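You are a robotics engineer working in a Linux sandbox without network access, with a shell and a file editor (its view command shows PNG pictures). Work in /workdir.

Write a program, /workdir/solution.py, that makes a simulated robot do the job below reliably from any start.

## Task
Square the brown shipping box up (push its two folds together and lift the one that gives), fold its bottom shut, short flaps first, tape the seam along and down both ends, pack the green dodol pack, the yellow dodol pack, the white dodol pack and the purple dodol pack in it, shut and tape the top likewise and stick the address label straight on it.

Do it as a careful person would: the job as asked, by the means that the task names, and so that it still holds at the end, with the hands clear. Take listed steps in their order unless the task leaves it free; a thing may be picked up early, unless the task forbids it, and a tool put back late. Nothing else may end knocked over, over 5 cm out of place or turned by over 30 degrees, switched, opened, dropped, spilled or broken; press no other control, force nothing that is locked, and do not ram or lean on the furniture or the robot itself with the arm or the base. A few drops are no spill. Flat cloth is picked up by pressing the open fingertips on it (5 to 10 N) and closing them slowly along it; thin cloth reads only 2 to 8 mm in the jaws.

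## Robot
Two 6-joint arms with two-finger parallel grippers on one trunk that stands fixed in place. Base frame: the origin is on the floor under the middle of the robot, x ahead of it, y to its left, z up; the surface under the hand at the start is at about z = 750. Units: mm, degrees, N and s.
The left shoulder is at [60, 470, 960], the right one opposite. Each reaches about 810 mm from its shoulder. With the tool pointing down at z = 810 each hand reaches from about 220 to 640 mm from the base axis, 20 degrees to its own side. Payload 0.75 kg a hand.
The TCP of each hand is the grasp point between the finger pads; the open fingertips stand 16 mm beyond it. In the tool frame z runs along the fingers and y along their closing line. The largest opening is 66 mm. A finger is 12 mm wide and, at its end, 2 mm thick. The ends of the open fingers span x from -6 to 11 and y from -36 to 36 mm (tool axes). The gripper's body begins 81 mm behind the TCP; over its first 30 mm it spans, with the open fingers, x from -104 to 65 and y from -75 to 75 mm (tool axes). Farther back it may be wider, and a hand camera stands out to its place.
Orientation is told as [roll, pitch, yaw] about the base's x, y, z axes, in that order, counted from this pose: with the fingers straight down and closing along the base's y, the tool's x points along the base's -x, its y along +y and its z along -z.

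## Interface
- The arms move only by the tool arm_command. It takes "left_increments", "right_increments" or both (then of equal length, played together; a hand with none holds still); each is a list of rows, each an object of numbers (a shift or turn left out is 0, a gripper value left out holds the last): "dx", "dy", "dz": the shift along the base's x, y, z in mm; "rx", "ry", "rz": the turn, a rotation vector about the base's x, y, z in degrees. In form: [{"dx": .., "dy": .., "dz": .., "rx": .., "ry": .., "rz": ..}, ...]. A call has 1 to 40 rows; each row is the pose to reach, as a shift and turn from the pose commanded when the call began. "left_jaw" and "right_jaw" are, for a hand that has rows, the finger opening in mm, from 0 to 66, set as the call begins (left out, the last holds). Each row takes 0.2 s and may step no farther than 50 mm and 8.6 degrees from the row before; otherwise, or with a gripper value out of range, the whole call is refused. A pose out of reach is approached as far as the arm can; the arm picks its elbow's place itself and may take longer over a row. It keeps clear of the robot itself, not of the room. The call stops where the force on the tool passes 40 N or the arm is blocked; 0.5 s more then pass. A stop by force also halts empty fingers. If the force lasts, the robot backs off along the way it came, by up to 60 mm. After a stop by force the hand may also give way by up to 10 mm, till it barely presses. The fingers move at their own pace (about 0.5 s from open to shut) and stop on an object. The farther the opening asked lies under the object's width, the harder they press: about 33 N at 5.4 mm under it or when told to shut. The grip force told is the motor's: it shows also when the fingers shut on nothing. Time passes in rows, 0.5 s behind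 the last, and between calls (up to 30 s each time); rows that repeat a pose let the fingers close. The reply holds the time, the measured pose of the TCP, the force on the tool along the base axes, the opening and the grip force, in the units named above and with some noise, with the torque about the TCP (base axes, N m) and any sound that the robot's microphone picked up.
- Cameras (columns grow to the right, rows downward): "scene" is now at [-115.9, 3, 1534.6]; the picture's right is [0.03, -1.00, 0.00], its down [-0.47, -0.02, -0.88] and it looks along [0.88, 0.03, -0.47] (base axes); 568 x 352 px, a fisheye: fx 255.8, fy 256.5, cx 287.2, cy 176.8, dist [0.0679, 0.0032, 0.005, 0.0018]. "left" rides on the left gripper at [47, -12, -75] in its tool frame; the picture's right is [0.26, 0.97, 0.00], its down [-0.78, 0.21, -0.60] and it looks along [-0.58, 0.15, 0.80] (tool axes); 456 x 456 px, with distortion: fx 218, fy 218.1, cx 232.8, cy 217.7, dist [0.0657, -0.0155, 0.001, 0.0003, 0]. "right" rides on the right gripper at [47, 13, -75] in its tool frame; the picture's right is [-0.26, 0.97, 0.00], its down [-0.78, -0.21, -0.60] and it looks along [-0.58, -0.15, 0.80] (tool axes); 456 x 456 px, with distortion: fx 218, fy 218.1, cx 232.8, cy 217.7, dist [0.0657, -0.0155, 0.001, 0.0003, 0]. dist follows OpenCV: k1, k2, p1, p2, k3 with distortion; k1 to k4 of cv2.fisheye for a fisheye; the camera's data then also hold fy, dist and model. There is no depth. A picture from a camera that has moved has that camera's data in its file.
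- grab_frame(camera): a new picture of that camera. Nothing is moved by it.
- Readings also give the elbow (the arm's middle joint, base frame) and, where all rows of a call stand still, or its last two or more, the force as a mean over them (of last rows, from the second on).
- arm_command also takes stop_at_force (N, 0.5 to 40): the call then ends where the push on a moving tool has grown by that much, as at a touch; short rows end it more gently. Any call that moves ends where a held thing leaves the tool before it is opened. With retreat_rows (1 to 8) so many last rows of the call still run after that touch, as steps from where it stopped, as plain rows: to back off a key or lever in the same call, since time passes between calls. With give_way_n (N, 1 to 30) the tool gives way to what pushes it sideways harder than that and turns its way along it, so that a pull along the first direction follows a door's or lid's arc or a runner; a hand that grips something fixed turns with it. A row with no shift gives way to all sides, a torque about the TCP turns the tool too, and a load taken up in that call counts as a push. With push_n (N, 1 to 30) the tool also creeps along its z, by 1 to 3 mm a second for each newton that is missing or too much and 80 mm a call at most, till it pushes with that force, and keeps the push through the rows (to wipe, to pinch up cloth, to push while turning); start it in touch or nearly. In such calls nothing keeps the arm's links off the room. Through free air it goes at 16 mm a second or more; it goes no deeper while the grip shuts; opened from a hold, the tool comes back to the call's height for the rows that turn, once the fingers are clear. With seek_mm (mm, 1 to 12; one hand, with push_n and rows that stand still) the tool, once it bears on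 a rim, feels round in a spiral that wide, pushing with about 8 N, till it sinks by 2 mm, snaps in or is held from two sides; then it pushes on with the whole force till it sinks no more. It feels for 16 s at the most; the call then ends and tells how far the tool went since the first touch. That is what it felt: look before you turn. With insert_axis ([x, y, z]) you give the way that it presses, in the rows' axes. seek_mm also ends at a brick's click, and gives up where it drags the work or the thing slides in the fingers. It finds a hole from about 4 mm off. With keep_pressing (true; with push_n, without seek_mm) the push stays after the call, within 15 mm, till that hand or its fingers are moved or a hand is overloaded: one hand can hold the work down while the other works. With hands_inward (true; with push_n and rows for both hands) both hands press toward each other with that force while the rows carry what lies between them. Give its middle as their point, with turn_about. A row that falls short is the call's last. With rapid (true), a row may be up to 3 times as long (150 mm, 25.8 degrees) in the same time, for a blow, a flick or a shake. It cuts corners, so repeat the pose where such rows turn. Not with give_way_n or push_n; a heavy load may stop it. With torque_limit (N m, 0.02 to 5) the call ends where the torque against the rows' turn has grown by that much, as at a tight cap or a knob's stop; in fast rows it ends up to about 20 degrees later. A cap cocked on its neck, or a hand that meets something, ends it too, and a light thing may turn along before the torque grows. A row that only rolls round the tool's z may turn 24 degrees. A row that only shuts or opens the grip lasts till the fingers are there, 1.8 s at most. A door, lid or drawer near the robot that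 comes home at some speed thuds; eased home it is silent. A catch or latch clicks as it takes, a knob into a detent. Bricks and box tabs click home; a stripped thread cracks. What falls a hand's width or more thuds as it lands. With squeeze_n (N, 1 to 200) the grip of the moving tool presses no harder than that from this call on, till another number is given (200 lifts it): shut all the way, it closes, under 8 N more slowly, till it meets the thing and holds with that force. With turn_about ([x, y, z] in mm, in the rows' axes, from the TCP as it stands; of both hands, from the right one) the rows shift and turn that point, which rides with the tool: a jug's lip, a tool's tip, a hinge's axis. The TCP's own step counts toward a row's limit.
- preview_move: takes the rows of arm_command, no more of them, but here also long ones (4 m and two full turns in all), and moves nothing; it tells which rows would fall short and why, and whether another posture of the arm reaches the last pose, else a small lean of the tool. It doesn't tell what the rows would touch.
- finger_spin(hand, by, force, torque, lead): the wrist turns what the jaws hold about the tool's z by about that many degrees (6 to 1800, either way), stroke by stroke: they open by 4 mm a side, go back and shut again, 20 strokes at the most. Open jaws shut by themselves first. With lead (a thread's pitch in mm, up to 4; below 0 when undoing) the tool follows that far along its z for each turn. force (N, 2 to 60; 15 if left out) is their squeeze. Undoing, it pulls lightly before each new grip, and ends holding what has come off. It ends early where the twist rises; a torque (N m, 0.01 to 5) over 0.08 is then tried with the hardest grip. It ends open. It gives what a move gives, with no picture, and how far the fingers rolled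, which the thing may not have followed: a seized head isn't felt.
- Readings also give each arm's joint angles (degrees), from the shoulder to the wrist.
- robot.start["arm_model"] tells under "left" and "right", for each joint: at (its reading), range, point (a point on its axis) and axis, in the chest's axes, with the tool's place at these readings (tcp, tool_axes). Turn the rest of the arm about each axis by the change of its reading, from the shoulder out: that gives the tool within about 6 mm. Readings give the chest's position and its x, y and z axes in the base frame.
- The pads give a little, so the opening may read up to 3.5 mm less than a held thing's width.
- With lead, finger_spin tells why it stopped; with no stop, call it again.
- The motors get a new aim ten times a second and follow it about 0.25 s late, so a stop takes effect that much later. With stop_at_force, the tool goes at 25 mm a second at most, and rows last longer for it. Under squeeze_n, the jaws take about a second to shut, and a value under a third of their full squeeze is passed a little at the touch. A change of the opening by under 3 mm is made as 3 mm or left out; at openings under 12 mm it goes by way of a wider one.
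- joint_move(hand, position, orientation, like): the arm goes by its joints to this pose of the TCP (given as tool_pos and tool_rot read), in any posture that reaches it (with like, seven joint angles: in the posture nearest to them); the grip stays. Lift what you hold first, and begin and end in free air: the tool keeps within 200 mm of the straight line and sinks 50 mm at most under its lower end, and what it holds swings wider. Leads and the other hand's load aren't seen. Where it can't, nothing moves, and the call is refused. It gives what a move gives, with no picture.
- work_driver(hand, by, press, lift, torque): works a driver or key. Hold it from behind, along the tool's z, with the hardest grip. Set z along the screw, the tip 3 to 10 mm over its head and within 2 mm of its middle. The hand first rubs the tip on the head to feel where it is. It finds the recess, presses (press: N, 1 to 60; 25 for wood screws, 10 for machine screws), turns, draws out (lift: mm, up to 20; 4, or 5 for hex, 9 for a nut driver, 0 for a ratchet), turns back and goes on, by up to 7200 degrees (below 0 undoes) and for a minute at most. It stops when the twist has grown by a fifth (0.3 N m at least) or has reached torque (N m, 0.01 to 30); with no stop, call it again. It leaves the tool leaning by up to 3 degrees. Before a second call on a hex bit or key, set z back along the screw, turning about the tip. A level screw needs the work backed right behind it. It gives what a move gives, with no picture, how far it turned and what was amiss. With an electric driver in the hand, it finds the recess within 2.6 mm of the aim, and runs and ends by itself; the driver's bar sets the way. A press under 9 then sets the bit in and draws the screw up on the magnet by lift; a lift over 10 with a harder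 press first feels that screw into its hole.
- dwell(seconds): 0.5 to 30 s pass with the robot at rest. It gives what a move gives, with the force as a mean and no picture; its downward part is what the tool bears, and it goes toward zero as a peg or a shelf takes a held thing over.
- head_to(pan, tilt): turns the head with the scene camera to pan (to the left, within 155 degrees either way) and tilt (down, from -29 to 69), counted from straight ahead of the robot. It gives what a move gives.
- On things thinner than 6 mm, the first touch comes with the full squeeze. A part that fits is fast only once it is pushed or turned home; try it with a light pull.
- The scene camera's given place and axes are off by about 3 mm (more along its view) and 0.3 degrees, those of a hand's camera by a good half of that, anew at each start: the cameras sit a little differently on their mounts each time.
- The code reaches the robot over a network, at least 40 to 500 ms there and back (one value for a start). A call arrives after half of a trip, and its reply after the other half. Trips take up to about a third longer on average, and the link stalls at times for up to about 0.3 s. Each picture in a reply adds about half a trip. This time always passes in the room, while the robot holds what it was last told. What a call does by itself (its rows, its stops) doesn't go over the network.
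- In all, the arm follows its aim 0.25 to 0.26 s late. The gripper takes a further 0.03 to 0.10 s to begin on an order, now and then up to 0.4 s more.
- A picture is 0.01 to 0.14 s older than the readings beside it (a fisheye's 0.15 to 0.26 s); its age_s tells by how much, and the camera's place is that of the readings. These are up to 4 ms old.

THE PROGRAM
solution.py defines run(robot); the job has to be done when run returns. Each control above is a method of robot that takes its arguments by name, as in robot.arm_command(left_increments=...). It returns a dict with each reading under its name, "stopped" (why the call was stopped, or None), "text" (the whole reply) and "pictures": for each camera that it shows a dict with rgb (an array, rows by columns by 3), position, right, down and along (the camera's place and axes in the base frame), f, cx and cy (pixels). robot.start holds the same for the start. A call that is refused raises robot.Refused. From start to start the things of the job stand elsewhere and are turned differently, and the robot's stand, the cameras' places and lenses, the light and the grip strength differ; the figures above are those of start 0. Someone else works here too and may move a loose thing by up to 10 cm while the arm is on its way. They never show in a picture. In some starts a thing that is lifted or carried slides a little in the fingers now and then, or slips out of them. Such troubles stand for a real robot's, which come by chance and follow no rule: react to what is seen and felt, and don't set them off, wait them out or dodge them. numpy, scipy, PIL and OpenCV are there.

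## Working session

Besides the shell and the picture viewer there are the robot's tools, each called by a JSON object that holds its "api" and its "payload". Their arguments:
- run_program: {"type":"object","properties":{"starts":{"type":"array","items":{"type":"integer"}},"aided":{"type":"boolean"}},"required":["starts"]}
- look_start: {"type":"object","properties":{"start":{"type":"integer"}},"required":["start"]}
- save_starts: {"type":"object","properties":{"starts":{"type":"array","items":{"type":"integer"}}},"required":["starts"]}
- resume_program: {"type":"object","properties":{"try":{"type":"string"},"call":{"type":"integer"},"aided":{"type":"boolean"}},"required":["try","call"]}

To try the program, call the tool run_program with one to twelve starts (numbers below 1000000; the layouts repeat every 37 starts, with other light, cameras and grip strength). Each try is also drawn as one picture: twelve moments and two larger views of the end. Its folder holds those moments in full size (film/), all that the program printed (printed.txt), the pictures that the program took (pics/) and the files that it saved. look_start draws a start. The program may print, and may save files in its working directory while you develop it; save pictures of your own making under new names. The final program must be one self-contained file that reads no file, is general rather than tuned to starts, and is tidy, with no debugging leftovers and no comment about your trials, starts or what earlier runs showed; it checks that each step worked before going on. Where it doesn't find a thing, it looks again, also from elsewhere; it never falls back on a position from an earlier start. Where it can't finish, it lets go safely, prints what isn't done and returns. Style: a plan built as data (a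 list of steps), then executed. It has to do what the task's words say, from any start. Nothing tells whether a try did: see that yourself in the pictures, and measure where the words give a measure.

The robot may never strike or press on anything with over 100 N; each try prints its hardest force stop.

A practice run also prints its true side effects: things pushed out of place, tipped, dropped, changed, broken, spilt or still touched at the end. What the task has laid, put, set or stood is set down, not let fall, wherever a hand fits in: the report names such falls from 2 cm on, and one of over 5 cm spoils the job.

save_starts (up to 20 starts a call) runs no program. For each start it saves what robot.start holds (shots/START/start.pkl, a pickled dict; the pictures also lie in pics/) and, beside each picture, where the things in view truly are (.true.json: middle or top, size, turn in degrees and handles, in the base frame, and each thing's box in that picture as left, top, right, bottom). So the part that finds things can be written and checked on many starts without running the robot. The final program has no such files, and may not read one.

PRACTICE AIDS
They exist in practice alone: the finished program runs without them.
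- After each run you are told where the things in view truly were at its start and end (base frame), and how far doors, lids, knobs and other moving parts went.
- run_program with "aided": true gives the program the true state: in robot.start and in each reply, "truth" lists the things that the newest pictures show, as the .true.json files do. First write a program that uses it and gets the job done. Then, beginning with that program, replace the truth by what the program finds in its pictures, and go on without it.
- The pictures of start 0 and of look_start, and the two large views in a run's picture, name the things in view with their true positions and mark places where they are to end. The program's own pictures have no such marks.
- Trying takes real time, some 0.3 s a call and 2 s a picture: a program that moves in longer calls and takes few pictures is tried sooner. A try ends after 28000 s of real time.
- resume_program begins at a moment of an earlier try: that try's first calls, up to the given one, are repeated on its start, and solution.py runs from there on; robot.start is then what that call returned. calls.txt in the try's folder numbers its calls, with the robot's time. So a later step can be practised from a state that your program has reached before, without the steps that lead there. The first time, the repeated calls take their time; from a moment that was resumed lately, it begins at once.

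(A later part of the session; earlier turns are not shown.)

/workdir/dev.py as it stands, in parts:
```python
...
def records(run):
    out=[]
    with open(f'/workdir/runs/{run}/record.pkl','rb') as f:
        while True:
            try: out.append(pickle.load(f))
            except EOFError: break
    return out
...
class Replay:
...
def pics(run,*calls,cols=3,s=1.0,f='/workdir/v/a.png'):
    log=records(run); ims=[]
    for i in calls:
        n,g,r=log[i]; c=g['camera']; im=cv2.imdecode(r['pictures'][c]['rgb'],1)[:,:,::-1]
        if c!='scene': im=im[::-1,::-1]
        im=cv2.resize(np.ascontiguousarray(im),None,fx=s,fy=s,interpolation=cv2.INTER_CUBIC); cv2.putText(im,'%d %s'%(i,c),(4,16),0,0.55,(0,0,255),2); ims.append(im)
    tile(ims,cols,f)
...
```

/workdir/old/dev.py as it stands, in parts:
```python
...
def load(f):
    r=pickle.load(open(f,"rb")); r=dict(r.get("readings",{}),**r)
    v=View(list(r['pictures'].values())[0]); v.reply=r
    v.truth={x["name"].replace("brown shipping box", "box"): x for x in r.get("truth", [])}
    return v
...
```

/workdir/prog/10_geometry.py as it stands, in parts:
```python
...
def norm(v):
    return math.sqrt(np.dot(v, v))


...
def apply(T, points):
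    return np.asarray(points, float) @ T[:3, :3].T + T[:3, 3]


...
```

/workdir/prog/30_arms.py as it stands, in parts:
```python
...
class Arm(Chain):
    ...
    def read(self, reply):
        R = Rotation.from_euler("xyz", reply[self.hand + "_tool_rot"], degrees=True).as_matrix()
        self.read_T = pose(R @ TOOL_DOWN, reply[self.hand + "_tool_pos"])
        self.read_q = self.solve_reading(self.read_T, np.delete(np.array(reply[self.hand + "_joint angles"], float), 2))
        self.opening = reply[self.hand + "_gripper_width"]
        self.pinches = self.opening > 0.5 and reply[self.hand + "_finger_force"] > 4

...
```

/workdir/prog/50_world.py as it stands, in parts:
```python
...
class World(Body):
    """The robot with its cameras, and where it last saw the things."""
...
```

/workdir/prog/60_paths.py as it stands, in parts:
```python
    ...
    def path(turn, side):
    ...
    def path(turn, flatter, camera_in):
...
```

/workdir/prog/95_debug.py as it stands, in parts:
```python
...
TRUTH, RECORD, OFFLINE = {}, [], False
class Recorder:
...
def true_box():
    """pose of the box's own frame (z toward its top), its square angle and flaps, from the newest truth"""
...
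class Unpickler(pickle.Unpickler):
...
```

{"api": "run_program", "payload": {"starts": [37,38,39,40,41,42]}}

```text
start 37: the program ran to its end; ended at 617 s after 206 calls; force stops 1, the hardest at 40 N; side effects: order soursop is still touched; order ginger is still touched; order coconut is still touched; order yam is still touched; picture: runs/102_start37/film.png
truly, at the start (base frame, mm): brown shipping box middle [398.0, -185.0, 752.0], turned -73.0 degrees; green dodol pack middle [355.0, 161.0, 768.0], turned -10.0 degrees; brown shipping box inside top [358.0, -198.0, 833.0], turned -73.0 degrees; yellow dodol pack middle [401.0, 51.0, 768.0], turned 33.0 degrees; white dodol pack middle [463.0, 162.0, 768.0], turned 0.0 degrees; purple dodol pack middle [519.0, 53.0, 768.0], turned 5.0 degrees; address label middle [642.0, 88.0, 825.0], turned -78.0 degrees; brown shipping box left bottom flap middle [308.0, -182.0, 758.0], turned to 0.0 degrees (shut 90.0, open 0.0); brown shipping box left wall middle [389.0, -156.0, 758.0], turned to 2.0 degrees (shut 90.0, open 0.0); brown shipping box front bottom flap middle [313.0, -212.0, 752.0], turned to 0.0 degrees (shut 90.0, open 0.0); brown shipping box left top flap middle [470.0, -131.0, 758.0], turned to 0.0 degrees (shut 90.0, open 0.0); brown shipping box front top flap middle [483.0, -158.0, 752.0], turned to 0.0 degrees (shut 90.0, open 0.0); brown shipping box back bottom flap middle [361.0, -364.0, 761.0], turned to 0.0 degrees (shut 90.0, open 0.0); brown shipping box back wall middle [446.0, -338.0, 761.0], turned to 178.0 degrees (shut 90.0, open 0.0); brown shipping box back top flap middle [531.0, -311.0, 761.0], turned to 0.0 degrees (shut 90.0, open 0.0); label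 feeder middle [680.0, 96.0, 787.0], turned -78.0 degrees
truly, at the end (base frame, mm): brown shipping box middle [464.0, -130.0, 839.0], turned -101.0 degrees; green dodol pack middle [56.0, 75.0, 851.0], turned -90.0 degrees; yellow dodol pack middle [-43.0, 79.0, 851.0], turned -90.0 degrees; white dodol pack middle [56.0, 207.0, 851.0], turned -91.0 degrees; purple dodol pack middle [-41.0, 209.0, 851.0], turned -90.0 degrees; address label middle [642.0, 88.0, 825.0], turned -78.0 degrees; brown shipping box left top flap middle [545.0, -160.0, 929.0], turned to 0.1 degrees (shut 90.0, open 0.0); brown shipping box back top flap middle [520.0, -307.0, 842.0], turned to 0.1 degrees (shut 90.0, open 0.0); brown shipping box left wall middle [462.0, -143.0, 929.0], turned to 52.2 degrees (shut 90.0, open 0.0); brown shipping box back wall middle [432.0, -289.0, 842.0], turned to 127.8 degrees (shut 90.0, open 0.0); brown shipping box front top flap middle [551.0, -147.0, 839.0], turned to 0.0 degrees (shut 90.0, open 0.0); brown shipping box right top flap middle [518.0, -292.0, 753.0], turned to 1.3 degrees (shut 90.0, open 0.0); red tape gun middle [547.0, -539.0, 779.0], turned 17.0 degrees; shipping box leaflet middle [859.0, -206.0, 883.0], turned -89.0 degrees; brown shipping box left bottom flap middle [378.0, -127.0, 929.0], turned to 0.1 degrees (shut 90.0, open 0.0); brown shipping box right wall middle [435.0, -276.0, 752.0], turned to 52.2 degrees (shut 90.0, open 0.0)
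truly, parts that move: brown shipping box left bottom flap turns from 90 (shut) to 0 (open) degrees: 0 at the start, 0 to 0.1 on the way, 0.1 at the end; brown shipping box left wall turns from 90 (shut) to 0 (open) degrees: 2 at the start, 2 to 134.9 on the way, 52.2 at the end; brown shipping box front bottom flap turns from 90 (shut) to 0 (open) degrees: 0 at the start, 0 to 0.1 on the way, 0 at the end; brown shipping box left top flap turns from 90 (shut) to 0 (open) degrees: 0 at the start, 0 to 0.1 on the way, 0.1 at the end; brown shipping box front top flap turns from 90 (shut) to 0 (open) degrees: 0 at the start, 0 to 0 on the way, 0 at the end; brown shipping box back bottom flap turns from 90 (shut) to 0 (open) degrees: 0 at the start, 0 to 0 on the way, 0 at the end; brown shipping box back wall turns from 90 (shut) to 0 (open) degrees: 178 at the start, 45.1 to 178 on the way, 127.8 at the end; brown shipping box back top flap turns from 90 (shut) to 0 (open) degrees: 0 at the start, 0 to 0.1 on the way, 0.1 at the end
FAILED 3@144 a move was stopped: row 14 (left hand): at 40 N  square_up play 
    box l 393 -216 -72 sq 17 [0 0 0 0]
FAILED 3@163 cannot find the box loosen lay_out 
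    box l 725 -271 1 sq 2 [0 0 0 0]
FAILED 3@173 cannot find the box take_stock find_box 
    box l 725 -271 1 sq 2 [0 0 0 0]
FAILED 3@183 cannot find the box take_stock find_box 
    box l 725 -271 1 sq 2 [0 0 0 0]
FAILED 3@193 cannot find the box take_stock find_box 
    box l 725 -271 1 sq 2 [0 0 0 0]
FAILED 3@203 cannot find the box take_stock find_box 
    box l 725 -271 1 sq 2 [0 0 0 0]

start 38: the program ran to its end; ended at 1559 s after 556 calls; force stops 2, the hardest at 49 N; side effects: none; picture: runs/102_start38/film.png
truly, at the start (base frame, mm): brown shipping box middle [451.0, -97.0, 752.0], turned -102.0 degrees; green dodol pack middle [357.0, 235.0, 768.0], turned -7.0 degrees; brown shipping box inside top [410.0, -89.0, 833.0], turned -102.0 degrees; yellow dodol pack middle [368.0, 122.0, 768.0], turned 85.0 degrees; white dodol pack middle [465.0, 229.0, 768.0], turned 118.0 degrees; purple dodol pack middle [478.0, 116.0, 768.0], turned -70.0 degrees; address label middle [629.0, 223.0, 825.0], turned -113.0 degrees; brown shipping box left bottom flap middle [375.0, -50.0, 758.0], turned to 0.0 degrees (shut 90.0, open 0.0); brown shipping box front bottom flap middle [365.0, -79.0, 752.0], turned to 0.0 degrees (shut 90.0, open 0.0); brown shipping box left wall middle [458.0, -68.0, 758.0], turned to 2.0 degrees (shut 90.0, open 0.0); brown shipping box back bottom flap middle [331.0, -235.0, 761.0], turned to 0.0 degrees (shut 90.0, open 0.0); brown shipping box back wall middle [418.0, -254.0, 761.0], turned to 178.0 degrees (shut 90.0, open 0.0); brown shipping box left top flap middle [541.0, -86.0, 758.0], turned to 0.0 degrees (shut 90.0, open 0.0); brown shipping box front top flap middle [538.0, -116.0, 752.0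], turned to 0.0 degrees (shut 90.0, open 0.0); brown shipping box back top flap middle [504.0, -273.0, 761.0], turned to 0.0 degrees (shut 90.0, open 0.0); label feeder middle [664.0, 208.0, 787.0], turned -113.0 degrees
truly, at the end (base frame, mm): brown shipping box middle [422.0, 24.0, 800.0], turned -29.0 degrees; address label middle [400.0, -17.0, 851.0], turned -119.0 degrees
truly, parts that move: brown shipping box left bottom flap turns from 90 (shut) to 0 (open) degrees: 0 at the start, 0 to 146.3 on the way, 89.7 at the end; brown shipping box front bottom flap turns from 90 (shut) to 0 (open) degrees: 0 at the start, -2.1 to 90.3 on the way, 90 at the end; brown shipping box left wall turns from 90 (shut) to 0 (open) degrees: 2 at the start, 2 to 135 on the way, 87.6 at the end; brown shipping box back bottom flap turns from 90 (shut) to 0 (open) degrees: 0 at the start, -4.8 to 90.3 on the way, 90 at the end; brown shipping box back wall turns from 90 (shut) to 0 (open) degrees: 178 at the start, 45 to 178 on the way, 92.4 at the end; brown shipping box left top flap turns from 90 (shut) to 0 (open) degrees: 0 at the start, 0 to 99.7 on the way, 90 at the end; brown shipping box front top flap turns from 90 (shut) to 0 (open) degrees: 0 at the start, -29.5 to 90.5 on the way, 90.3 at the end; brown shipping box back top flap turns from 90 (shut) to 0 (open) degrees: 0 at the start, -37.9 to 90.3 on the way, 90.2 at the end
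FAILED 3@132 a move was stopped: row 10 (right hand): at 49 N  loosen play 
    box l 407 -159 -101 sq 2 [0 0 0 0]
FAILED 3@149 a move was stopped: row 9 (right hand): at 45 N  loosen play 
    box l 406 -166 -101 sq 2 [0 0 0 0]
3@187 ; [d24][d24][d43]6@299 rrrrrrrrrrrrrrrrrrS; [d29][d40]13@508 rrrrrrrrrrrrrrrrrrS; 15@556 ;

start 39: the program ran to its end; ended at 1726 s after 596 calls; force stops 3, the hardest at 44 N; side effects: none; picture: runs/102_start39/film.png
truly, at the start (base frame, mm): brown shipping box middle [440.0, -197.0, 752.0], turned -90.0 degrees; green dodol pack middle [330.0, 93.0, 768.0], turned -3.0 degrees; brown shipping box inside top [398.0, -197.0, 833.0], turned -90.0 degrees; yellow dodol pack middle [297.0, -28.0, 768.0], turned 76.0 degrees; white dodol pack middle [474.0, 119.0, 768.0], turned 170.0 degrees; purple dodol pack middle [420.0, -30.0, 768.0], turned 162.0 degrees; address label middle [563.0, 58.0, 825.0], turned -90.0 degrees; brown shipping box left bottom flap middle [355.0, -167.0, 758.0], turned to 0.0 degrees (shut 90.0, open 0.0); brown shipping box front bottom flap middle [351.0, -197.0, 752.0], turned to 0.0 degrees (shut 90.0, open 0.0); brown shipping box left wall middle [440.0, -167.0, 758.0], turned to 2.0 degrees (shut 90.0, open 0.0); label feeder middle [601.0, 58.0, 787.0], turned -90.0 degrees; brown shipping box back bottom flap middle [351.0, -357.0, 761.0], turned to 0.0 degrees (shut 90.0, open 0.0); brown shipping box left top flap middle [525.0, -167.0, 758.0], turned to 0.0 degrees (shut 90.0, open 0.0); brown shipping box front top flap middle [529.0, -197.0, 752.0], turned to 0.0 degrees (shut 90.0, open 0.0); brown shipping box back wall middle [440.0, -357.0, 761.0], turned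 to 178.0 degrees (shut 90.0, open 0.0); brown shipping box back top flap middle [529.0, -357.0, 761.0], turned to 0.0 degrees (shut 90.0, open 0.0)
truly, at the end (base frame, mm): address label middle [382.0, -33.0, 850.0], turned -113.0 degrees; red tape gun middle [460.0, -604.0, 779.0], turned 9.0 degrees
truly, parts that move: brown shipping box left bottom flap turns from 90 (shut) to 0 (open) degrees: 0 at the start, 0 to 146.3 on the way, 89.7 at the end; brown shipping box front bottom flap turns from 90 (shut) to 0 (open) degrees: 0 at the start, -2.4 to 90.3 on the way, 90 at the end; brown shipping box left wall turns from 90 (shut) to 0 (open) degrees: 2 at the start, 2 to 135 on the way, 88 at the end; brown shipping box back bottom flap turns from 90 (shut) to 0 (open) degrees: 0 at the start, -2 to 90.3 on the way, 90 at the end; brown shipping box left top flap turns from 90 (shut) to 0 (open) degrees: 0 at the start, 0 to 99.9 on the way, 90 at the end; brown shipping box front top flap turns from 90 (shut) to 0 (open) degrees: 0 at the start, -32.2 to 90.6 on the way, 90.3 at the end; brown shipping box back wall turns from 90 (shut) to 0 (open) degrees: 178 at the start, 45 to 178 on the way, 92 at the end; brown shipping box back top flap turns from 90 (shut) to 0 (open) degrees: 0 at the start, -36.6 to 90.3 on the way, 90.2 at the end
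FAILED 2@108 a move was stopped: row 8 (left hand): the held thing left the tool put_aside put_pack  thud 
    box l 441 -277 -90 sq 2 [0 0 0 0]
2@136 ; FAILED 3@173 a move was stopped: row 14 (left hand): at 40 N  square_up play 
    box l 384 -274 -81 sq 12 [0 0 0 0]
FAILED 3@187 a move was stopped: row 28 (right hand): at 42 N  square_up lay_out 
    box l 427 -251 -95 sq 91 [0 0 0 0]
FAILED 3@199 a move was stopped: row 27 (right hand): at 44 N  square_up lay_out 
    box l 427 -233 -94 sq 104 [0 0 0 0]
FAILED 3@216 cannot find the box square_up lay_out 
    box l 426 -246 -94 sq 116 [0 0 0 0]
3@240 ; [d19][d41]6@348 rrrrrrrrrrrrrrrrrS; [d26][d38]13@541 rrrrrrrrrrrrrrrrrS; 15@596 ;

start 40: the program ran to its end; ended at 1630 s after 535 calls; force stops 1, the hardest at 40 N; side effects: none; picture: runs/102_start40/film.png
truly, at the start (base frame, mm): green dodol pack middle [404.0, 181.0, 768.0], turned 104.0 degrees; brown shipping box inside top [448.0, -97.0, 833.0], turned -90.0 degrees; yellow dodol pack middle [380.0, 98.0, 768.0], turned 0.0 degrees; white dodol pack middle [498.0, 193.0, 768.0], turned 3.0 degrees; purple dodol pack middle [506.0, 117.0, 768.0], turned 165.0 degrees; address label middle [613.0, 158.0, 825.0], turned -90.0 degrees; brown shipping box left bottom flap middle [405.0, -67.0, 758.0], turned to 0.0 degrees (shut 90.0, open 0.0); brown shipping box front bottom flap middle [401.0, -97.0, 752.0], turned to 0.0 degrees (shut 90.0, open 0.0); brown shipping box left wall middle [490.0, -67.0, 758.0], turned to 2.0 degrees (shut 90.0, open 0.0); brown shipping box back bottom flap middle [401.0, -257.0, 761.0], turned to 0.0 degrees (shut 90.0, open 0.0); brown shipping box back wall middle [490.0, -257.0,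 761.0], turned to 178.0 degrees (shut 90.0, open 0.0); brown shipping box left top flap middle [575.0, -67.0, 758.0], turned to 0.0 degrees (shut 90.0, open 0.0); brown shipping box front top flap middle [579.0, -97.0, 752.0], turned to 0.0 degrees (shut 90.0, open 0.0); label feeder middle [651.0, 158.0, 787.0], turned -90.0 degrees
truly, at the end (base frame, mm): brown shipping box middle [410.0, 31.0, 800.0], turned -27.0 degrees; address label middle [397.0, -9.0, 850.0], turned -116.0 degrees; red tape gun middle [511.0, -504.0, 779.0], turned 10.0 degrees
truly, parts that move: brown shipping box left bottom flap turns from 90 (shut) to 0 (open) degrees: 0 at the start, 0 to 144.5 on the way, 89.7 at the end; brown shipping box front bottom flap turns from 90 (shut) to 0 (open) degrees: 0 at the start, -2.2 to 90.3 on the way, 90 at the end; brown shipping box left wall turns from 90 (shut) to 0 (open) degrees: 2 at the start, 2 to 135 on the way, 87.6 at the end; brown shipping box back bottom flap turns from 90 (shut) to 0 (open) degrees: 0 at the start, -2 to 90.3 on the way, 90 at the end; brown shipping box back wall turns from 90 (shut) to 0 (open) degrees: 178 at the start, 45 to 178 on the way, 92.4 at the end; brown shipping box left top flap turns from 90 (shut) to 0 (open) degrees: 0 at the start, 0 to 99.5 on the way, 90 at the end; brown shipping box front top flap turns from 90 (shut) to 0 (open) degrees: 0 at the start, -33.1 to 90.5 on the way, 90.3 at the end; brown shipping box back top flap turns from 90 (shut) to 0 (open) degrees: 0 at the start, -35.8 to 90.3 on the way, 90.2 at the end
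FAILED 2@90 a move was stopped: row 7 (left hand): the held thing left the tool put_aside put_pack 
    box l 492 -174 -90 sq 2 [0 0 0 0]
2@132 ; [d21][d39]6@280 rrrrrrrrrrrrrrrrrS; FAILED 7@297 a move was stopped: row 5 (left hand): at 40 N  turn_over play 
    box b 392 -51 -24 sq 92 [90 90 90 90]
7@306 ; [d25][d44]13@488 rrrrrrrrrrrrrrrrrS; 15@535 ;

start 41: the program ran to its end; ended at 1656 s after 535 calls; force stops 0; side effects: none; picture: runs/102_start41/film.png
truly, at the start (base frame, mm): green dodol pack middle [395.0, 219.0, 768.0], turned 7.0 degrees; brown shipping box inside top [448.0, -97.0, 833.0], turned -90.0 degrees; yellow dodol pack middle [345.0, 133.0, 768.0], turned -146.0 degrees; white dodol pack middle [504.0, 176.0, 768.0], turned 169.0 degrees; purple dodol pack middle [498.0, 98.0, 768.0], turned 6.0 degrees; address label middle [613.0, 158.0, 825.0], turned -90.0 degrees; brown shipping box left bottom flap middle [405.0, -67.0, 758.0], turned to 0.0 degrees (shut 90.0, open 0.0); brown shipping box front bottom flap middle [401.0, -97.0, 752.0], turned to 0.0 degrees (shut 90.0, open 0.0); brown shipping box left wall middle [490.0, -67.0, 758.0], turned to 2.0 degrees (shut 90.0, open 0.0); brown shipping box back bottom flap middle [401.0, -257.0, 761.0], turned to 0.0 degrees (shut 90.0, open 0.0); brown shipping box back wall middle [490.0, -257.0, 761.0], turned to 178.0 degrees (shut 90.0, open 0.0); brown shipping box left top flap middle [575.0, -67.0, 758.0], turned to 0.0 degrees (shut 90.0, open 0.0); brown shipping box front top flap middle [579.0, -97.0, 752.0], turned to 0.0 degrees (shut 90.0, open 0.0); brown shipping box back top flap middle [579.0, -257.0, 761.0], turned to 0.0 degrees (shut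 90.0, open 0.0); label feeder middle [651.0, 158.0, 787.0], turned -90.0 degrees
truly, at the end (base frame, mm): brown shipping box middle [414.0, 34.0, 800.0], turned -25.0 degrees; address label middle [395.0, -7.0, 850.0], turned -114.0 degrees; red tape gun middle [510.0, -501.0, 779.0], turned 20.0 degrees
truly, parts that move: brown shipping box left bottom flap turns from 90 (shut) to 0 (open) degrees: 0 at the start, 0 to 145 on the way, 89.7 at the end; brown shipping box front bottom flap turns from 90 (shut) to 0 (open) degrees: 0 at the start, -3 to 90.3 on the way, 90 at the end; brown shipping box left wall turns from 90 (shut) to 0 (open) degrees: 2 at the start, 2 to 135 on the way, 89.5 at the end; brown shipping box back bottom flap turns from 90 (shut) to 0 (open) degrees: 0 at the start, -2 to 90.3 on the way, 90 at the end; brown shipping box back wall turns from 90 (shut) to 0 (open) degrees: 178 at the start, 45 to 178 on the way, 90.5 at the end; brown shipping box left top flap turns from 90 (shut) to 0 (open) degrees: 0 at the start, 0 to 99.6 on the way, 90 at the end; brown shipping box front top flap turns from 90 (shut) to 0 (open) degrees: 0 at the start, -31.9 to 90.8 on the way, 90.3 at the end; brown shipping box back top flap turns from 90 (shut) to 0 (open) degrees: 0 at the start, -36.8 to 90.3 on the way, 90.2 at the end
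FAILED 2@76 a move was stopped: row 6 (left hand): the held thing left the tool put_aside take_pack 
    box l 492 -177 -90 sq 2 [0 0 0 0]
FAILED 2@93 a move was stopped: row 5 (left hand): the held thing left the tool put_aside take_pack 
    box l 492 -177 -90 sq 2 [0 0 0 0]
2@153 ; [d19][d40]6@302 rrrrrrrrrrrrrrrrrS; [d35]13@493 rrrrrrrrrrrrrrrrrS; 15@535 ;

start 42: the program ran to its end; ended at 1524 s after 502 calls; force stops 0; side effects: none; picture: runs/102_start42/film.png
truly, at the start (base frame, mm): brown shipping box middle [440.0, -97.0, 752.0], turned -90.0 degrees; green dodol pack middle [330.0, 193.0, 768.0], turned -3.0 degrees; brown shipping box inside top [398.0, -97.0, 833.0], turned -90.0 degrees; yellow dodol pack middle [301.0, 71.0, 768.0], turned -49.0 degrees; white dodol pack middle [479.0, 140.0, 768.0], turned -172.0 degrees; purple dodol pack middle [456.0, 53.0, 768.0], turned 2.0 degrees; address label middle [563.0, 158.0, 825.0], turned -90.0 degrees; brown shipping box left bottom flap middle [355.0, -67.0, 758.0], turned to 0.0 degrees (shut 90.0, open 0.0); brown shipping box front bottom flap middle [351.0, -97.0, 752.0], turned to 0.0 degrees (shut 90.0, open 0.0); brown shipping box left wall middle [440.0, -67.0, 758.0], turned to 2.0 degrees (shut 90.0, open 0.0); brown shipping box back bottom flap middle [351.0, -257.0, 761.0], turned to 0.0 degrees (shut 90.0, open 0.0); brown shipping box left top flap middle [525.0, -67.0, 758.0], turned to 0.0 degrees (shut 90.0, open 0.0); brown shipping box back wall middle [440.0, -257.0, 761.0], turned to 178.0 degrees (shut 90.0, open 0.0); brown shipping box front top flap middle [529.0, -97.0, 752.0], turned to 0.0 degrees (shut 90.0, open 0.0); brown shipping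 box back top flap middle [529.0, -257.0, 761.0], turned to 0.0 degrees (shut 90.0, open 0.0); label feeder middle [601.0, 158.0, 787.0], turned -90.0 degrees
truly, at the end (base frame, mm): brown shipping box middle [421.0, 30.0, 800.0], turned -27.0 degrees; address label middle [400.0, -11.0, 850.0], turned -117.0 degrees; red tape gun middle [463.0, -501.0, 779.0], turned 10.0 degrees
truly, parts that move: brown shipping box left bottom flap turns from 90 (shut) to 0 (open) degrees: 0 at the start, 0 to 146.2 on the way, 89.7 at the end; brown shipping box front bottom flap turns from 90 (shut) to 0 (open) degrees: 0 at the start, -2.3 to 90.3 on the way, 90 at the end; brown shipping box left wall turns from 90 (shut) to 0 (open) degrees: 2 at the start, 2 to 135 on the way, 87.6 at the end; brown shipping box back bottom flap turns from 90 (shut) to 0 (open) degrees: 0 at the start, -5.3 to 90.3 on the way, 90 at the end; brown shipping box left top flap turns from 90 (shut) to 0 (open) degrees: 0 at the start, 0 to 98.9 on the way, 90 at the end; brown shipping box back wall turns from 90 (shut) to 0 (open) degrees: 178 at the start, 45 to 178 on the way, 92.4 at the end; brown shipping box front top flap turns from 90 (shut) to 0 (open) degrees: 0 at the start, -34.9 to 90.5 on the way, 90.3 at the end; brown shipping box back top flap turns from 90 (shut) to 0 (open) degrees: 0 at the start, -38.8 to 90.3 on the way, 90.2 at the end
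[d21][d25][d44]6@262 rrrrrrrrrrrrrrrrrrS; [d26][d40]13@460 rrrrrrrrrrrrrrrrrS; 15@502 ;
```

View /workdir/runs/102_start37/film.png

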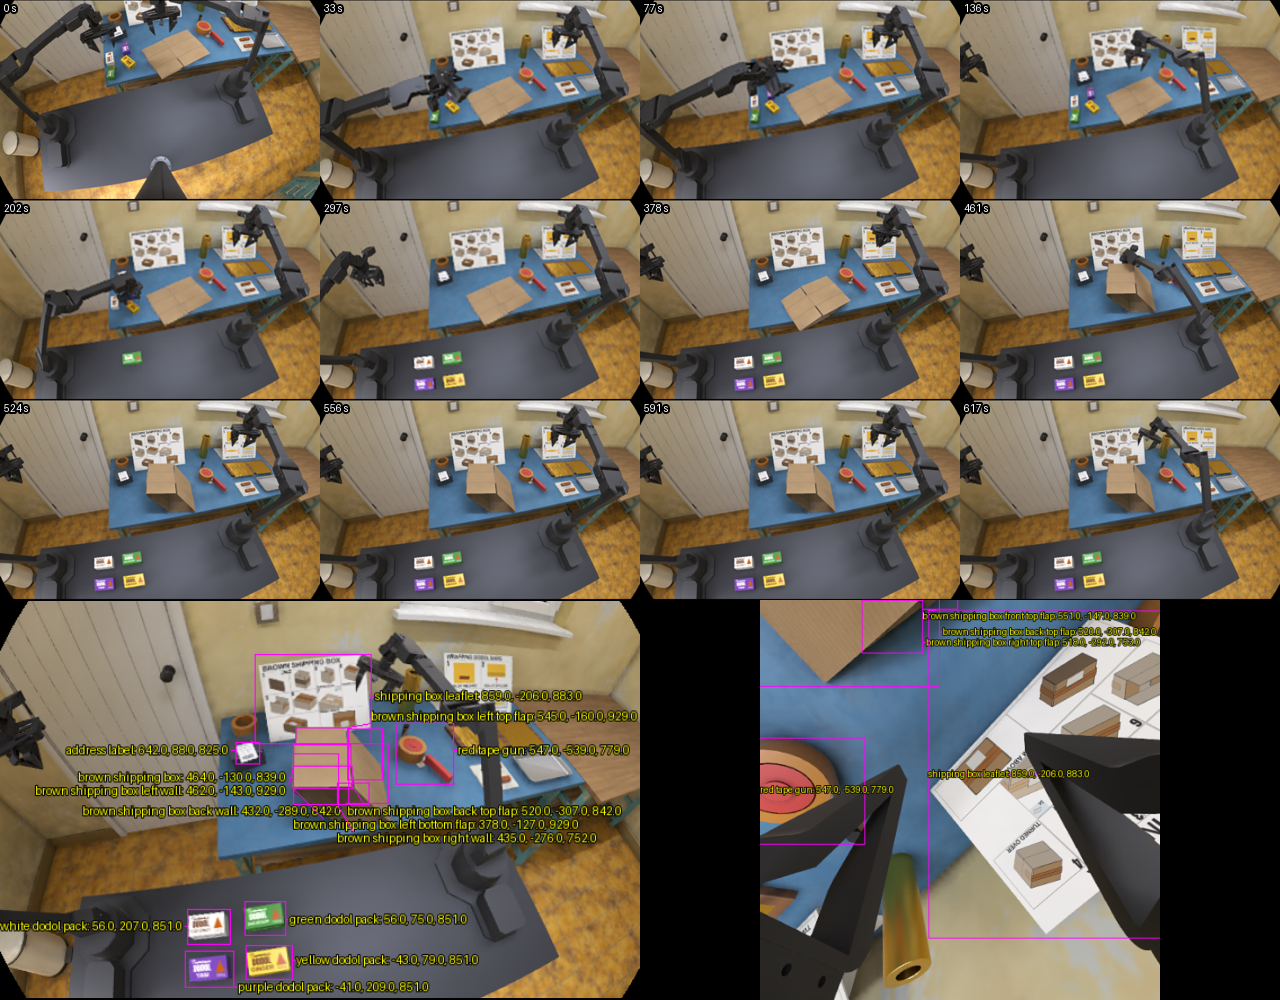

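```bash
cd /workdir && cat dev.py | head -80; sed -n 130,166p runs/102_start37/calls.txt
```

```text
import pickle, json, os, sys, glob, time
for _f in sorted(glob.glob('/workdir/prog/[0-8]*.py')): exec(compile(open(_f).read(), _f, 'exec'))
np.set_printoptions(precision=1, suppress=True, linewidth=200)
def things(s):
    d={}
    for f in glob.glob(f'/workdir/shots/{s%37}/pics/*.true.json'):
        for x in json.load(open(f))['things']: d[x['name'].replace("brown shipping box","box")]=x
    return d
def load_png(f):
    j=json.load(open(f[:-4]+'.json')); j['rgb']=cv2.imread(f)[:,:,::-1].copy(); return View(j)
FLAT=np.column_stack([X,UP,-Y])
def flat_from_truth(t):
    """level pose of the middle of the flat box; x points from fold A to fold C"""
    yaw=t['box inside']['yaw']; R=rot(UP,yaw); P=[]
    S=box_solids(2,OPEN,OPEN)
    for w,n in enumerate(('front','right','back','left')):
        for i,k in ((w,'box %s wall'%n if w else 'box'),(4+w,'box %s bottom flap'%n),(8+w,'box %s top flap'%n)):
            if k in t: m=S.middles[i]; P.append(np.array(t[k]['centre'])-R@vec(-m[0],m[2],0))
    return level(*np.mean(P,0)[:2],750,yaw)
GUNS={0:(547,-539,17),2:(459,-599,10),6:(530,-559,-2),9:(546,-585,18),19:(512,-501,-8),28:(488,-488,12),32:(459,-448,10),36:(519,-615,11),26:(459,-498,10)}
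def layout(s):
    t=things(s); out={'flat':flat_from_truth(t)}
    for c in PACK_COLOURS:
        x=t.get(c+' dodol pack')
        if x: out[c]=level(*x['centre'][:2],750,x['yaw'])
    x=t.get('address label')
    if x: out['feeder']=level(*x['centre'][:2],825,x['yaw']+90)@inv(LABEL_ON_FEEDER)
    if s%37 in GUNS: g=GUNS[s%37]; out['gun']=level(g[0],g[1],750,g[2])
    return out
def rest_view(s): return load_png(sorted(glob.glob(f'/workdir/runs/058_start{s}/pics/*scene.png'))[-1])
RESTS=(0,2,6,9,14,16,19,20,23,28,32,36)
def ids(v,S):
    h,w=v.rgb.shape[:2]; px=np.stack(np.meshgrid(np.arange(w),np.arange(h)),-1).reshape(-1,2)
    c=v.project(S.points(60)); keep=((px>c.min(0)-3)&(px<c.max(0)+3)).all(1)
    out=np.full(len(px),-1)
    if keep.any():
        d=S.hits(v.T[:3,3],v.rays(px[keep])); out[keep]=np.where(np.isfinite(d.min(1)),d.argmin(1),-1)
    return out.reshape(h,w)
def draw(v,S,others=NOTHING,s=3,im=None,col=(0,255,0)):
    if im is None: im=cv2.resize(np.clip(v.rgb/v.gains,0,255).astype(np.uint8)[:,:,::-1],None,fx=s,fy=s,interpolation=cv2.INTER_CUBIC)
    for p in outline(v,S,others)[2]: cv2.circle(im,tuple(np.round((p+0.5)*s-0.5).astype(int).tolist()),1 if s>2 else 0,col,-1)
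    return im
FLATBOX=box_solids(2,OPEN,OPEN).at(pose(np.column_stack([-X,UP,Y]),(0,0,0)))
FLATBOX=FLATBOX.at(pose(None,(0,0,6.3)))
def tile(ims,cols,f='/workdir/v/a.png'):
    H=max(i.shape[0] for i in ims);W=max(i.shape[1] for i in ims)
    ims=[cv2.copyMakeBorder(i,0,H-i.shape[0],0,W-i.shape[1],0) for i in ims]
    while len(ims)%cols: ims.append(np.zeros_like(ims[0]))
    cv2.imwrite(f,np.vstack([np.hstack(ims[i:i+cols]) for i in range(0,len(ims),cols)]))
def pack_solids(c): return SHAPES.get(c,SHAPES['white'])
exec(compile(open('/workdir/prog/95_debug.py').read(),'95_debug.py','exec'))
def records(run):
    out=[]
    with open(f'/workdir/runs/{run}/record.pkl','rb') as f:
        while True:
            try: out.append(pickle.load(f))
            except EOFError: break
    return out
def decoded(r): return dict(r,pictures={c:dict(p,rgb=cv2.imdecode(p['rgb'],1)) for c,p in r.get('pictures',{}).items()})
class Replay:
    class Refused(Exception): pass
    def __init__(s,run,at=0): s.log=records(run); s.i=at+1; s.start=decoded(s.log[at][2])
    def __getattr__(s,name):
        def call(**a):
            n,_,r=s.log[s.i]; s.i+=1
            assert n==name,(s.i,n,name)
            if 'refused' in r: raise s.Refused(r['refused'])
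            return decoded(r)
        return call
OFFLINE=True
def seen(run,state=None):
    """a world and all the views of a record, each with the truth known by then"""
    log=records(run); R=Replay(run); TRUTH.clear(); w=World(Recorder(R)); views=[]
    if state is not None: load_state(w,f'/workdir/runs/{run}/state%02d.pkl'%state)
    for i,(n,a,r) in enumerate(log[1:],1):
        R.i=i
        if 'refused' in r: continue
        if n=='grab_frame': v=w.look(a['camera']); v.call=i; v.truth=dict(TRUTH); v.opening={h:w[h].opening for h in SIDE}; v.tools={h:w[h].T for h in SIDE}; views.append(v)
        else: w.call(n)
    return w,views
130 373.3 s arm_command
131 377.5 s arm_command
132 377.6 s grab_frame
133 387.9 s arm_command
134 389.3 s arm_command
135 393.9 s arm_command
136 393.9 s grab_frame
137 394.1 s grab_frame
138 394.4 s grab_frame
139 396.6 s arm_command
140 398.7 s arm_command
141 404.1 s arm_command
142 407.8 s arm_command
143 408.6 s joint_move
144 409.4 s joint_move
145 409.5 s grab_frame
146 409.7 s grab_frame
147 409.9 s grab_frame
148 410.8 s joint_move
149 411.6 s joint_move
150 420.2 s arm_command
151 421.8 s arm_command
152 426.8 s arm_command
153 426.9 s grab_frame
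154 431.2 s grab_frame
155 459.4 s arm_command
156 461.1 s arm_command
157 461.1 s grab_frame
158 461.3 s grab_frame
159 470.8 s arm_command
160 472.4 s arm_command
161 472.4 s grab_frame
162 480.8 s arm_command
163 480.8 s grab_frame
164 481.5 s grab_frame
165 481.7 s grab_frame
166 482.0 s grab_frame
```

```bash
cd /workdir && sed -n 80,140p dev.py; python3 - <<'E'
from dev import *
log=records('102_start37')
for i in range(112,160):
    n,a,r=log[i]
    if n=='grab_frame': print(i,a['camera'],end='; '); continue
    print(i,n[:5],'t%.0f'%r['time_s'],'L',np.round(r['left_tool_pos']),np.round(r['left_wrist_force']),'j%.0f'%r['left_gripper_width'],'R',np.round(r['right_tool_pos']),np.round(r['right_wrist_force']),'j%.0f'%r['right_gripper_width'],r['stopped'] and 'STOP')
E
```

```text
    return w,views
def why(hand,paths,k=None):
    c=Chain(hand)
    for p in (paths if isinstance(paths,list) else [paths])[:k]:
        print(len(c.courses(whole(p))),*['%s%s'%(n,[x.round().astype(int).tolist() for x in c.postures(pushing(leg[-1])[0])[:1]]) for n,leg in p.items()])
def hands_gap(TL,TR,ol=66,orr=66): return min(hand_solids(ol).at(TL).distance(apply(TR,hand_points(orr))).min(),hand_solids(orr).at(TR).distance(apply(TL,hand_points(ol))).min())
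def top(w,*clouds,s=0.6):
    im=np.full((int(620*s),int(1300*s),3),255,np.uint8); P=lambda p:(int((520-p[1])*s),int((800-p[0])*s))
    for p in BENCH_MAP[::2,::2].reshape(-1,3)[w.bare[::2,::2].ravel()>0]: im[P(p)[1],P(p)[0]]=(255,200,150)
    for c,col in zip(clouds,((0,0,255),(0,160,0))):
        for p in c[c[:,2]<800]: cv2.circle(im,P(p),0,col,-1)
    for n,T in w.places.items():
        cv2.polylines(im,[cv2.convexHull(np.array([P(p) for p in w.shapes[n].at(T).points()]))],True,(0,0,0),1); cv2.putText(im,n[0],P(T[:3,3]),0,0.4,(0,0,0))
    cv2.polylines(im,[cv2.convexHull(np.array([P(p) for p in w.box.solids().points()]))],True,(0,100,180),2)
    cv2.rectangle(im,(0,0),im.shape[1::-1],(0,0,0)); return im
def trace(run,a,b=None,hands='lr'):
    log=records(run)
    for i in range(a,min(b or 9999,len(log))):
        n,g,r=log[i]
        if n=='grab_frame': print(i,'pic',g['camera']); continue
        if 'refused' in r: print(i,n,'REFUSED',r['refused'][:200]); continue
        s=' | '.join('%s %s F%s j%.1f'%(h[0],np.round(r[h+'_tool_pos']).astype(int),np.round(r[h+'_wrist_force']).astype(int),r[h+'_gripper_width']) for h in SIDE if h[0] in hands)
        extra=[l for l in r['text'].split('\n') if 'heard' in l or 'reach' in l or 'stopped' in l]
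        print(i,n[:5],'t%.0f'%r['time_s'],s,*extra)
def pics(run,*calls,cols=3,s=1.0,f='/workdir/v/a.png'):
    log=records(run); ims=[]
    for i in calls:
        n,g,r=log[i]; c=g['camera']; im=cv2.imdecode(r['pictures'][c]['rgb'],1)[:,:,::-1]
        if c!='scene': im=im[::-1,::-1]
        im=cv2.resize(np.ascontiguousarray(im),None,fx=s,fy=s,interpolation=cv2.INTER_CUBIC); cv2.putText(im,'%d %s'%(i,c),(4,16),0,0.55,(0,0,255),2); ims.append(im)
    tile(ims,cols,f)
def world_at(run,state,call,log=None):
    log=log or records(run); w=World(Recorder(Replay(run))); load_state(w,f'/workdir/runs/{run}/state%02d.pkl'%state)
    r=[x[2] for x in log[:call+1] if 'left_tool_pos' in x[2]][-1]
    for a in w.arms.values(): a.read(r)
    return w
def replay(run,state):
    """a world that replays a record from a saved state on"""
    with open(f'/workdir/runs/{run}/state%02d.pkl'%state,'rb') as f: calls=Unpickler(f).load()[0]
    R=Replay(run); w=World(Recorder(R)); load_state(w,f'/workdir/runs/{run}/state%02d.pkl'%state); R.i=calls
    w.reply=[x[2] for x in R.log[:calls] if 'left_tool_pos' in x[2]][-1]; w.R=R
    return w
def jac(c,q):
    T=c.tool(q); J=[]
    for e in np.eye(6):
        U=c.tool(q+0.01*e); J.append(np.r_[(U[:3,3]-T[:3,3])/1000,np.radians(rotvec(U[:3,:3]@T[:3,:3].T))]/np.radians(0.01))
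    return np.array(J).T

def view_at(w,i):
    log=w.R.log; w.R.i=i; r=[x[2] for x in log[:i] if 'left_tool_pos' in x[2]][-1]
    for a in w.arms.values(): a.read(r)
    return w.look(log[i][1]['camera'])
112 scene; 113 arm_c t312 L [ 366.  529. 1172.] [-4. -2. -3.] j61 R [ 409. -210.  784.] [1. 1. 4.] j66 None
114 arm_c t315 L [ 366.  529. 1172.] [-3. -1. -3.] j61 R [ 376. -172.  780.] [ 6. -1. 10.] j66 None
115 arm_c t318 L [ 366.  529. 1172.] [-3. -1. -1.] j61 R [ 374. -172.  824.] [ 0.  0. -8.] j66 None
116 arm_c t324 L [ 366.  529. 1172.] [-3. -1. -1.] j61 R [ 376. -525. 1175.] [ 1.  1. -5.] j66 None
117 scene; 118 arm_c t327 L [ 366.  529. 1172.] [-2. -1. -2.] j0 R [ 375. -525. 1177.] [ 4. -0. -1.] j66 None
119 arm_c t335 L [328. -17. 811.] [ 2. -1.  4.] j0 R [ 374. -526. 1179.] [4. 0. 0.] j66 None
120 arm_c t336 L [327. -18. 811.] [ 2. -2.  3.] j0 R [ 374. -525. 1179.] [ 0. -0. -4.] j11 None
121 arm_c t341 L [326. -17. 809.] [ 1. -0.  4.] j0 R [ 456. -438.  818.] [ 1. -2.  4.] j11 None
122 left; 123 right; 124 scene; 125 arm_c t344 L [326. -18. 773.] [ 2. -2.  4.] j0 R [ 455. -436.  780.] [ 0. -0.  3.] j11 None
126 arm_c t347 L [326. -31. 758.] [-10.  26.  11.] j0 R [ 453. -420.  766.] [  4. -21.   6.] j8 None
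127 arm_c t352 L [325. -32. 757.] [-7. 14.  6.] j0 R [ 437. -368.  886.] [12. -6.  2.] j10 None
128 dwell t361 L [326. -32. 757.] [-4. 11.  7.] j0 R [ 436. -367.  887.] [ 8. -6.  1.] j11 None
129 arm_c t365 L [326.  -6. 809.] [  7. -11.  -6.] j0 R [ 456. -434.  878.] [ 0.  1. -7.] j11 None
130 arm_c t373 L [ 365.  529. 1172.] [ 1.  0. -7.] j0 R [ 458. -434.  881.] [ 2. -0. -5.] j11 None
131 arm_c t378 L [ 364.  530. 1173.] [ 2.  0. -3.] j0 R [ 376. -525. 1175.] [ 3.  0. -3.] j11 None
132 scene; 133 arm_c t388 L [323. -20. 817.] [0. 1. 4.] j0 R [ 375. -525. 1178.] [ 4. -1. -1.] j11 None
134 arm_c t389 L [322. -20. 817.] [-0.  2.  4.] j0 R [ 375. -525. 1179.] [ 4. -2.  1.] j66 None
135 arm_c t394 L [322. -20. 816.] [-0.  1.  3.] j0 R [ 454. -423.  869.] [ 1. -0.  4.] j66 None
136 left; 137 right; 138 scene; 139 arm_c t397 L [323. -21. 772.] [-3.  5.  4.] j0 R [ 456. -424.  822.] [ 2. -0.  4.] j66 None
140 arm_c t399 L [330. -36. 757.] [-11.  20.   8.] j0 R [ 450. -414.  804.] [12. -7. -3.] j66 None
141 arm_c t404 L [ 353. -114.  848.] [-11.  17.   2.] j0 R [ 427. -328.  921.] [ 1. -1. -6.] j66 None
142 arm_c t408 L [ 369. -146.  930.] [ 5. -6.  2.] j0 R [ 424. -321.  912.] [-0. -2.  0.] j66 STOP
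143 joint t409 L [ 368. -146.  930.] [-12.  19.  -1.] j0 R [ 424. -321.  912.] [ 0. -2.  1.] j66 None
144 joint t409 L [ 368. -146.  930.] [-10.  18.  -0.] j0 R [ 425. -323.  911.] [ 1. -0.  4.] j66 None
145 scene; 146 left; 147 right; 148 joint t411 L [ 368. -146.  931.] [-12.  19.  -2.] j0 R [ 425. -324.  911.] [ 0. -2.  6.] j66 None
149 joint t412 L [ 368. -146.  931.] [-11.  19.  -1.] j0 R [ 426. -325.  911.] [ 2. -1.  6.] j66 None
150 arm_c t420 L [ 421.  476. 1158.] [12. -1.  8.] j0 R [ 425. -325.  907.] [-0. -0.  3.] j66 None
151 arm_c t422 L [ 364.  528. 1171.] [9. 1. 6.] j0 R [ 425. -325.  907.] [-1. -1.  2.] j66 None
152 arm_c t427 L [ 362.  528. 1170.] [ 6. -0.  4.] j0 R [ 378. -526. 1175.] [ 3. -0. -4.] j66 None
153 scene; 154 scene; 155 arm_c t459 L [ 360.  529. 1172.] [2. 0. 1.] j0 R [ 651. -252.  869.] [-16.  -9.   1.] j66 None
156 arm_c t461 L [ 360.  529. 1172.] [2. 0. 1.] j0 R [ 670. -269.  826.] [-18.  -8.   1.] j66 None
157 right; 158 scene; 159 arm_c t471 L [ 360.  529. 1172.] [ 2. -0.  0.] j0 R [ 429. -514. 1156.] [11.  0.  6.] j66 None
```

```bash
cd /workdir && python3 - <<'E'
from dev import *
pics('102_start37',138,145,153,146,147,157,s=1.0)
E
```

```text
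(no output)
```

View /workdir/v/a.png

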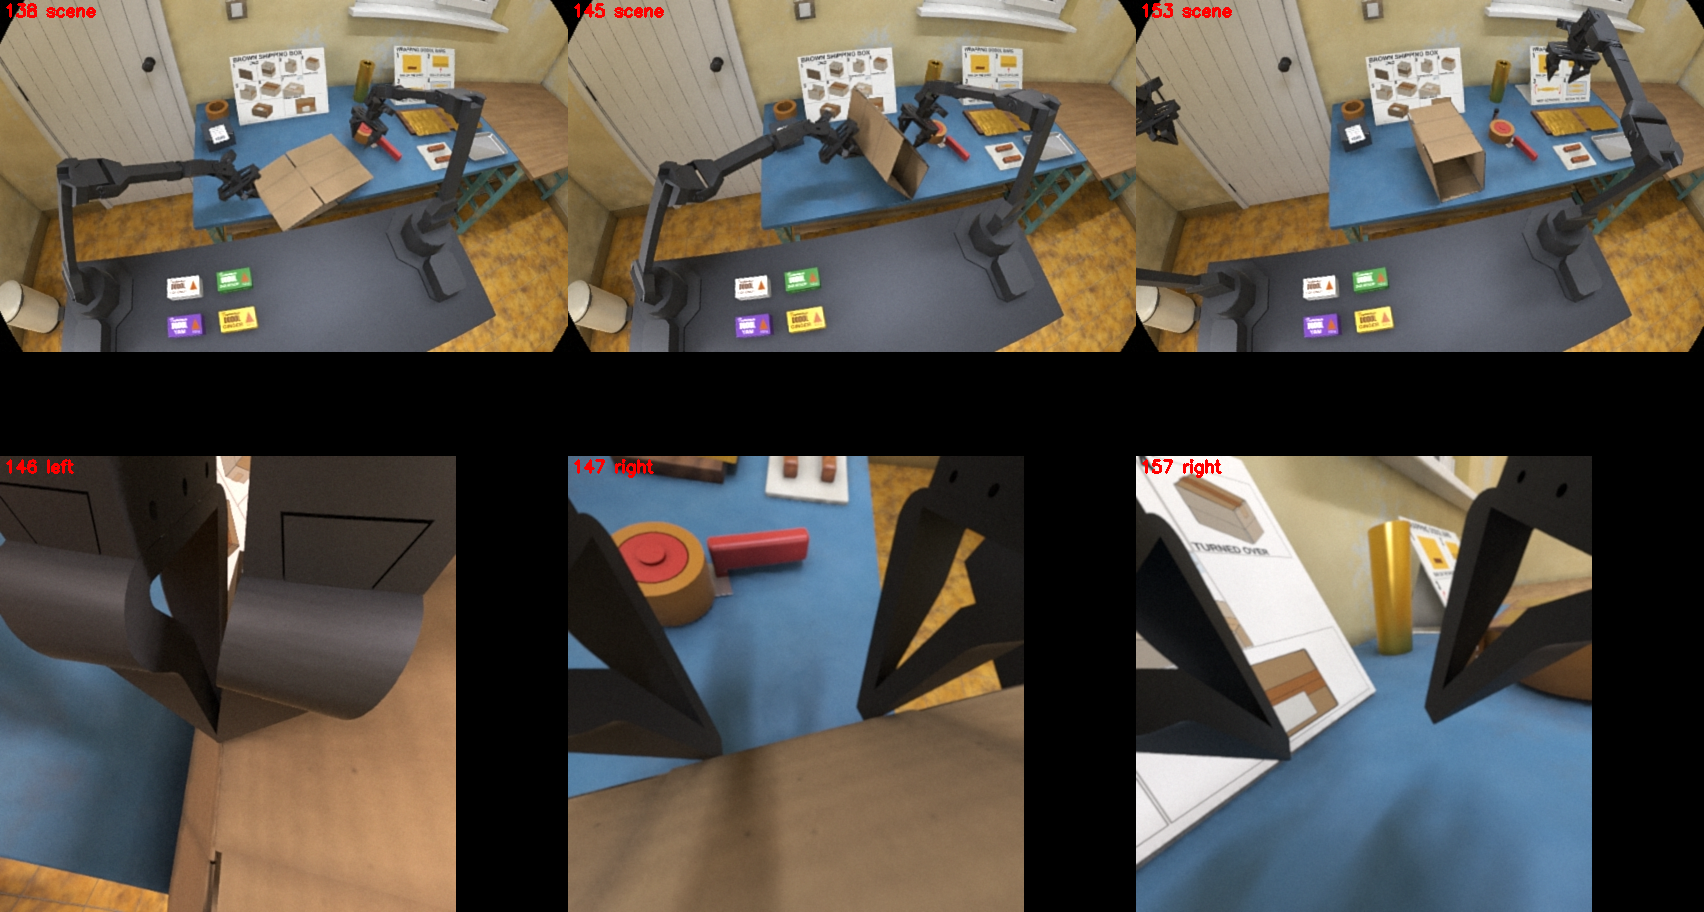

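```bash
cd /workdir && cat > sq.py <<'E'
"""sq.py RUNS: the end of each overbend in squaring"""
from dev import *
for run in sorted(sum((glob.glob('runs/'+a+'*') for a in sys.argv[1:]),[])):
    run=run[5:]
    if not os.path.exists(f'runs/{run}/state03.pkl'): continue
    log=records(run); w=World(Recorder(Replay(run)))
    with open(f'runs/{run}/state03.pkl','rb') as f: calls,state,_=Unpickler(f).load()
    vars(w).update(state); TRUTH.clear(); out=[]; watch=0
    for i,(n,a,r) in enumerate(log):
        TRUTH.update({x["name"].replace("brown shipping box","box"):dict(x,call=i) for x in r.get("truth",[])})
        if i<calls or n=='grab_frame' or 'refused' in r:
            if watch and n=='grab_frame' and TRUTH: out[-1]+=' ->%.0f'%true_box()[1] if true_box() else ''; watch=0
            continue
        if r['left_gripper_width']<2 and r['right_gripper_width']>60 and 900<r['left_tool_pos'][2]<990 and r['right_tool_pos'][2]<990 and n=='arm_command' and (r['stopped'] or log[min(i+1,len(log)-1)][0]=='dwell'):
            s=''
            for j in (i-1,i,i+1):
                q=log[j][2]
                for x in w.arms.values(): x.read(q)
                s+=' d%.0f F%.0f/%.0f'%(norm(apply(w['left'].T,(3,-3,12))-apply(w['right'].T,(14.5,0,5))),norm(np.array(q['left_wrist_force'])),norm(np.array(q['right_wrist_force'])))
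            t=true_box() if TRUTH else None
            out.append('%d%s%s%s'%(i,s,' T%.0f'%t[1] if t else '',' STOP'*bool(r['stopped']))); watch=1
    print(run[:3]+run[9:],*out,sep=' | ')
E
python3 sq.py 085 089 091 100 102 2>&1 | cut -c1-200
```

```text
08512 | 135 d215 F17/12 d162 F30/13 d162 F17/14 T135 ->93
08513 | 126 d236 F17/19 d183 F33/15 d183 F18/14 T135 ->80 | 143 d211 F8/21 d160 F28/19 d160 F14/15 T135 ->93
08515 | 180 d214 F15/12 d159 F36/18 d159 F20/19 T135 ->91
08516 | 136 d209 F12/13 d160 F31/12 d161 F16/11 T135
08517 | 133 d212 F15/13 d158 F30/12 d158 F16/14 T135
08518 | 197 d212 F10/10 d160 F36/19 d160 F23/20 T135 ->92
08519 | 146 d216 F8/18 d159 F25/16 d159 F17/13 T135 | 163 d216 F7/17 d172 F31/22 d171 F20/17 T135
09120 | 163 d218 F18/12 d157 F33/14 d157 F16/13 T135 ->91
09121 | 152 d216 F7/18 d158 F15/16 d158 F12/11 T135 | 167 d211 F7/19 d173 F22/19 d171 F18/18 T135 ->115 | 191 d214 F8/20 d161 F18/14 d161 F14/11 T135 | 206 d212 F7/18 d161 F17/14 d160 F13/13 T135 | 22
09124 | 157 d234 F7/13 d183 F15/3 d184 F11/11 T135
09125 | 196 d217 F22/9 d159 F31/17 d159 F16/17 T135 ->91
09126 | 152 d213 F20/12 d158 F32/13 d158 F17/15 T135 ->90
09127 | 148 d215 F20/14 d159 F30/11 d160 F14/13 T135 ->90
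09128 | 175 d220 F17/15 d158 F30/13 d158 F15/13 T135
10029 | 149 d215 F18/13 d160 F31/12 d160 F15/10 T135 | 164 d212 F7/13 d160 F29/11 d159 F17/11 T135 | 180 d212 F7/12 d160 F30/11 d160 F14/11 T135 | 203 d213 F8/12 d160 F32/10 d160 F14/10 T135
10030 | 150 d214 F10/15 d160 F27/16 d160 F19/14 T135
10031 | 167 d214 F23/12 d161 F34/11 d162 F16/14 T135 ->92
10032 | 163 d215 F13/13 d158 F28/13 d158 F18/15 T135
10033 | 171 d234 F8/14 d181 F16/6 d180 F13/12 T135
10034 | 165 d216 F6/10 d160 F33/19 d160 F21/19 T135
10035 | 152 d213 F9/13 d160 F31/16 d160 F19/17 T135
10237 | 142 d213 F20/7 d159 F8/2 d159 F22/2 STOP
10238 | 181 d217 F20/11 d159 F33/12 d159 F16/12
10239 | 171 d215 F21/8 d158 F14/3 d159 F22/2 STOP | 233 d213 F8/10 d158 F33/14 d157 F16/15
10240 | 165 d216 F18/14 d160 F31/14 d160 F17/13
10241 | 186 d213 F17/14 d160 F32/14 d160 F15/13
10242 | 148 d216 F17/12 d160 F33/13 d160 F17/15
```

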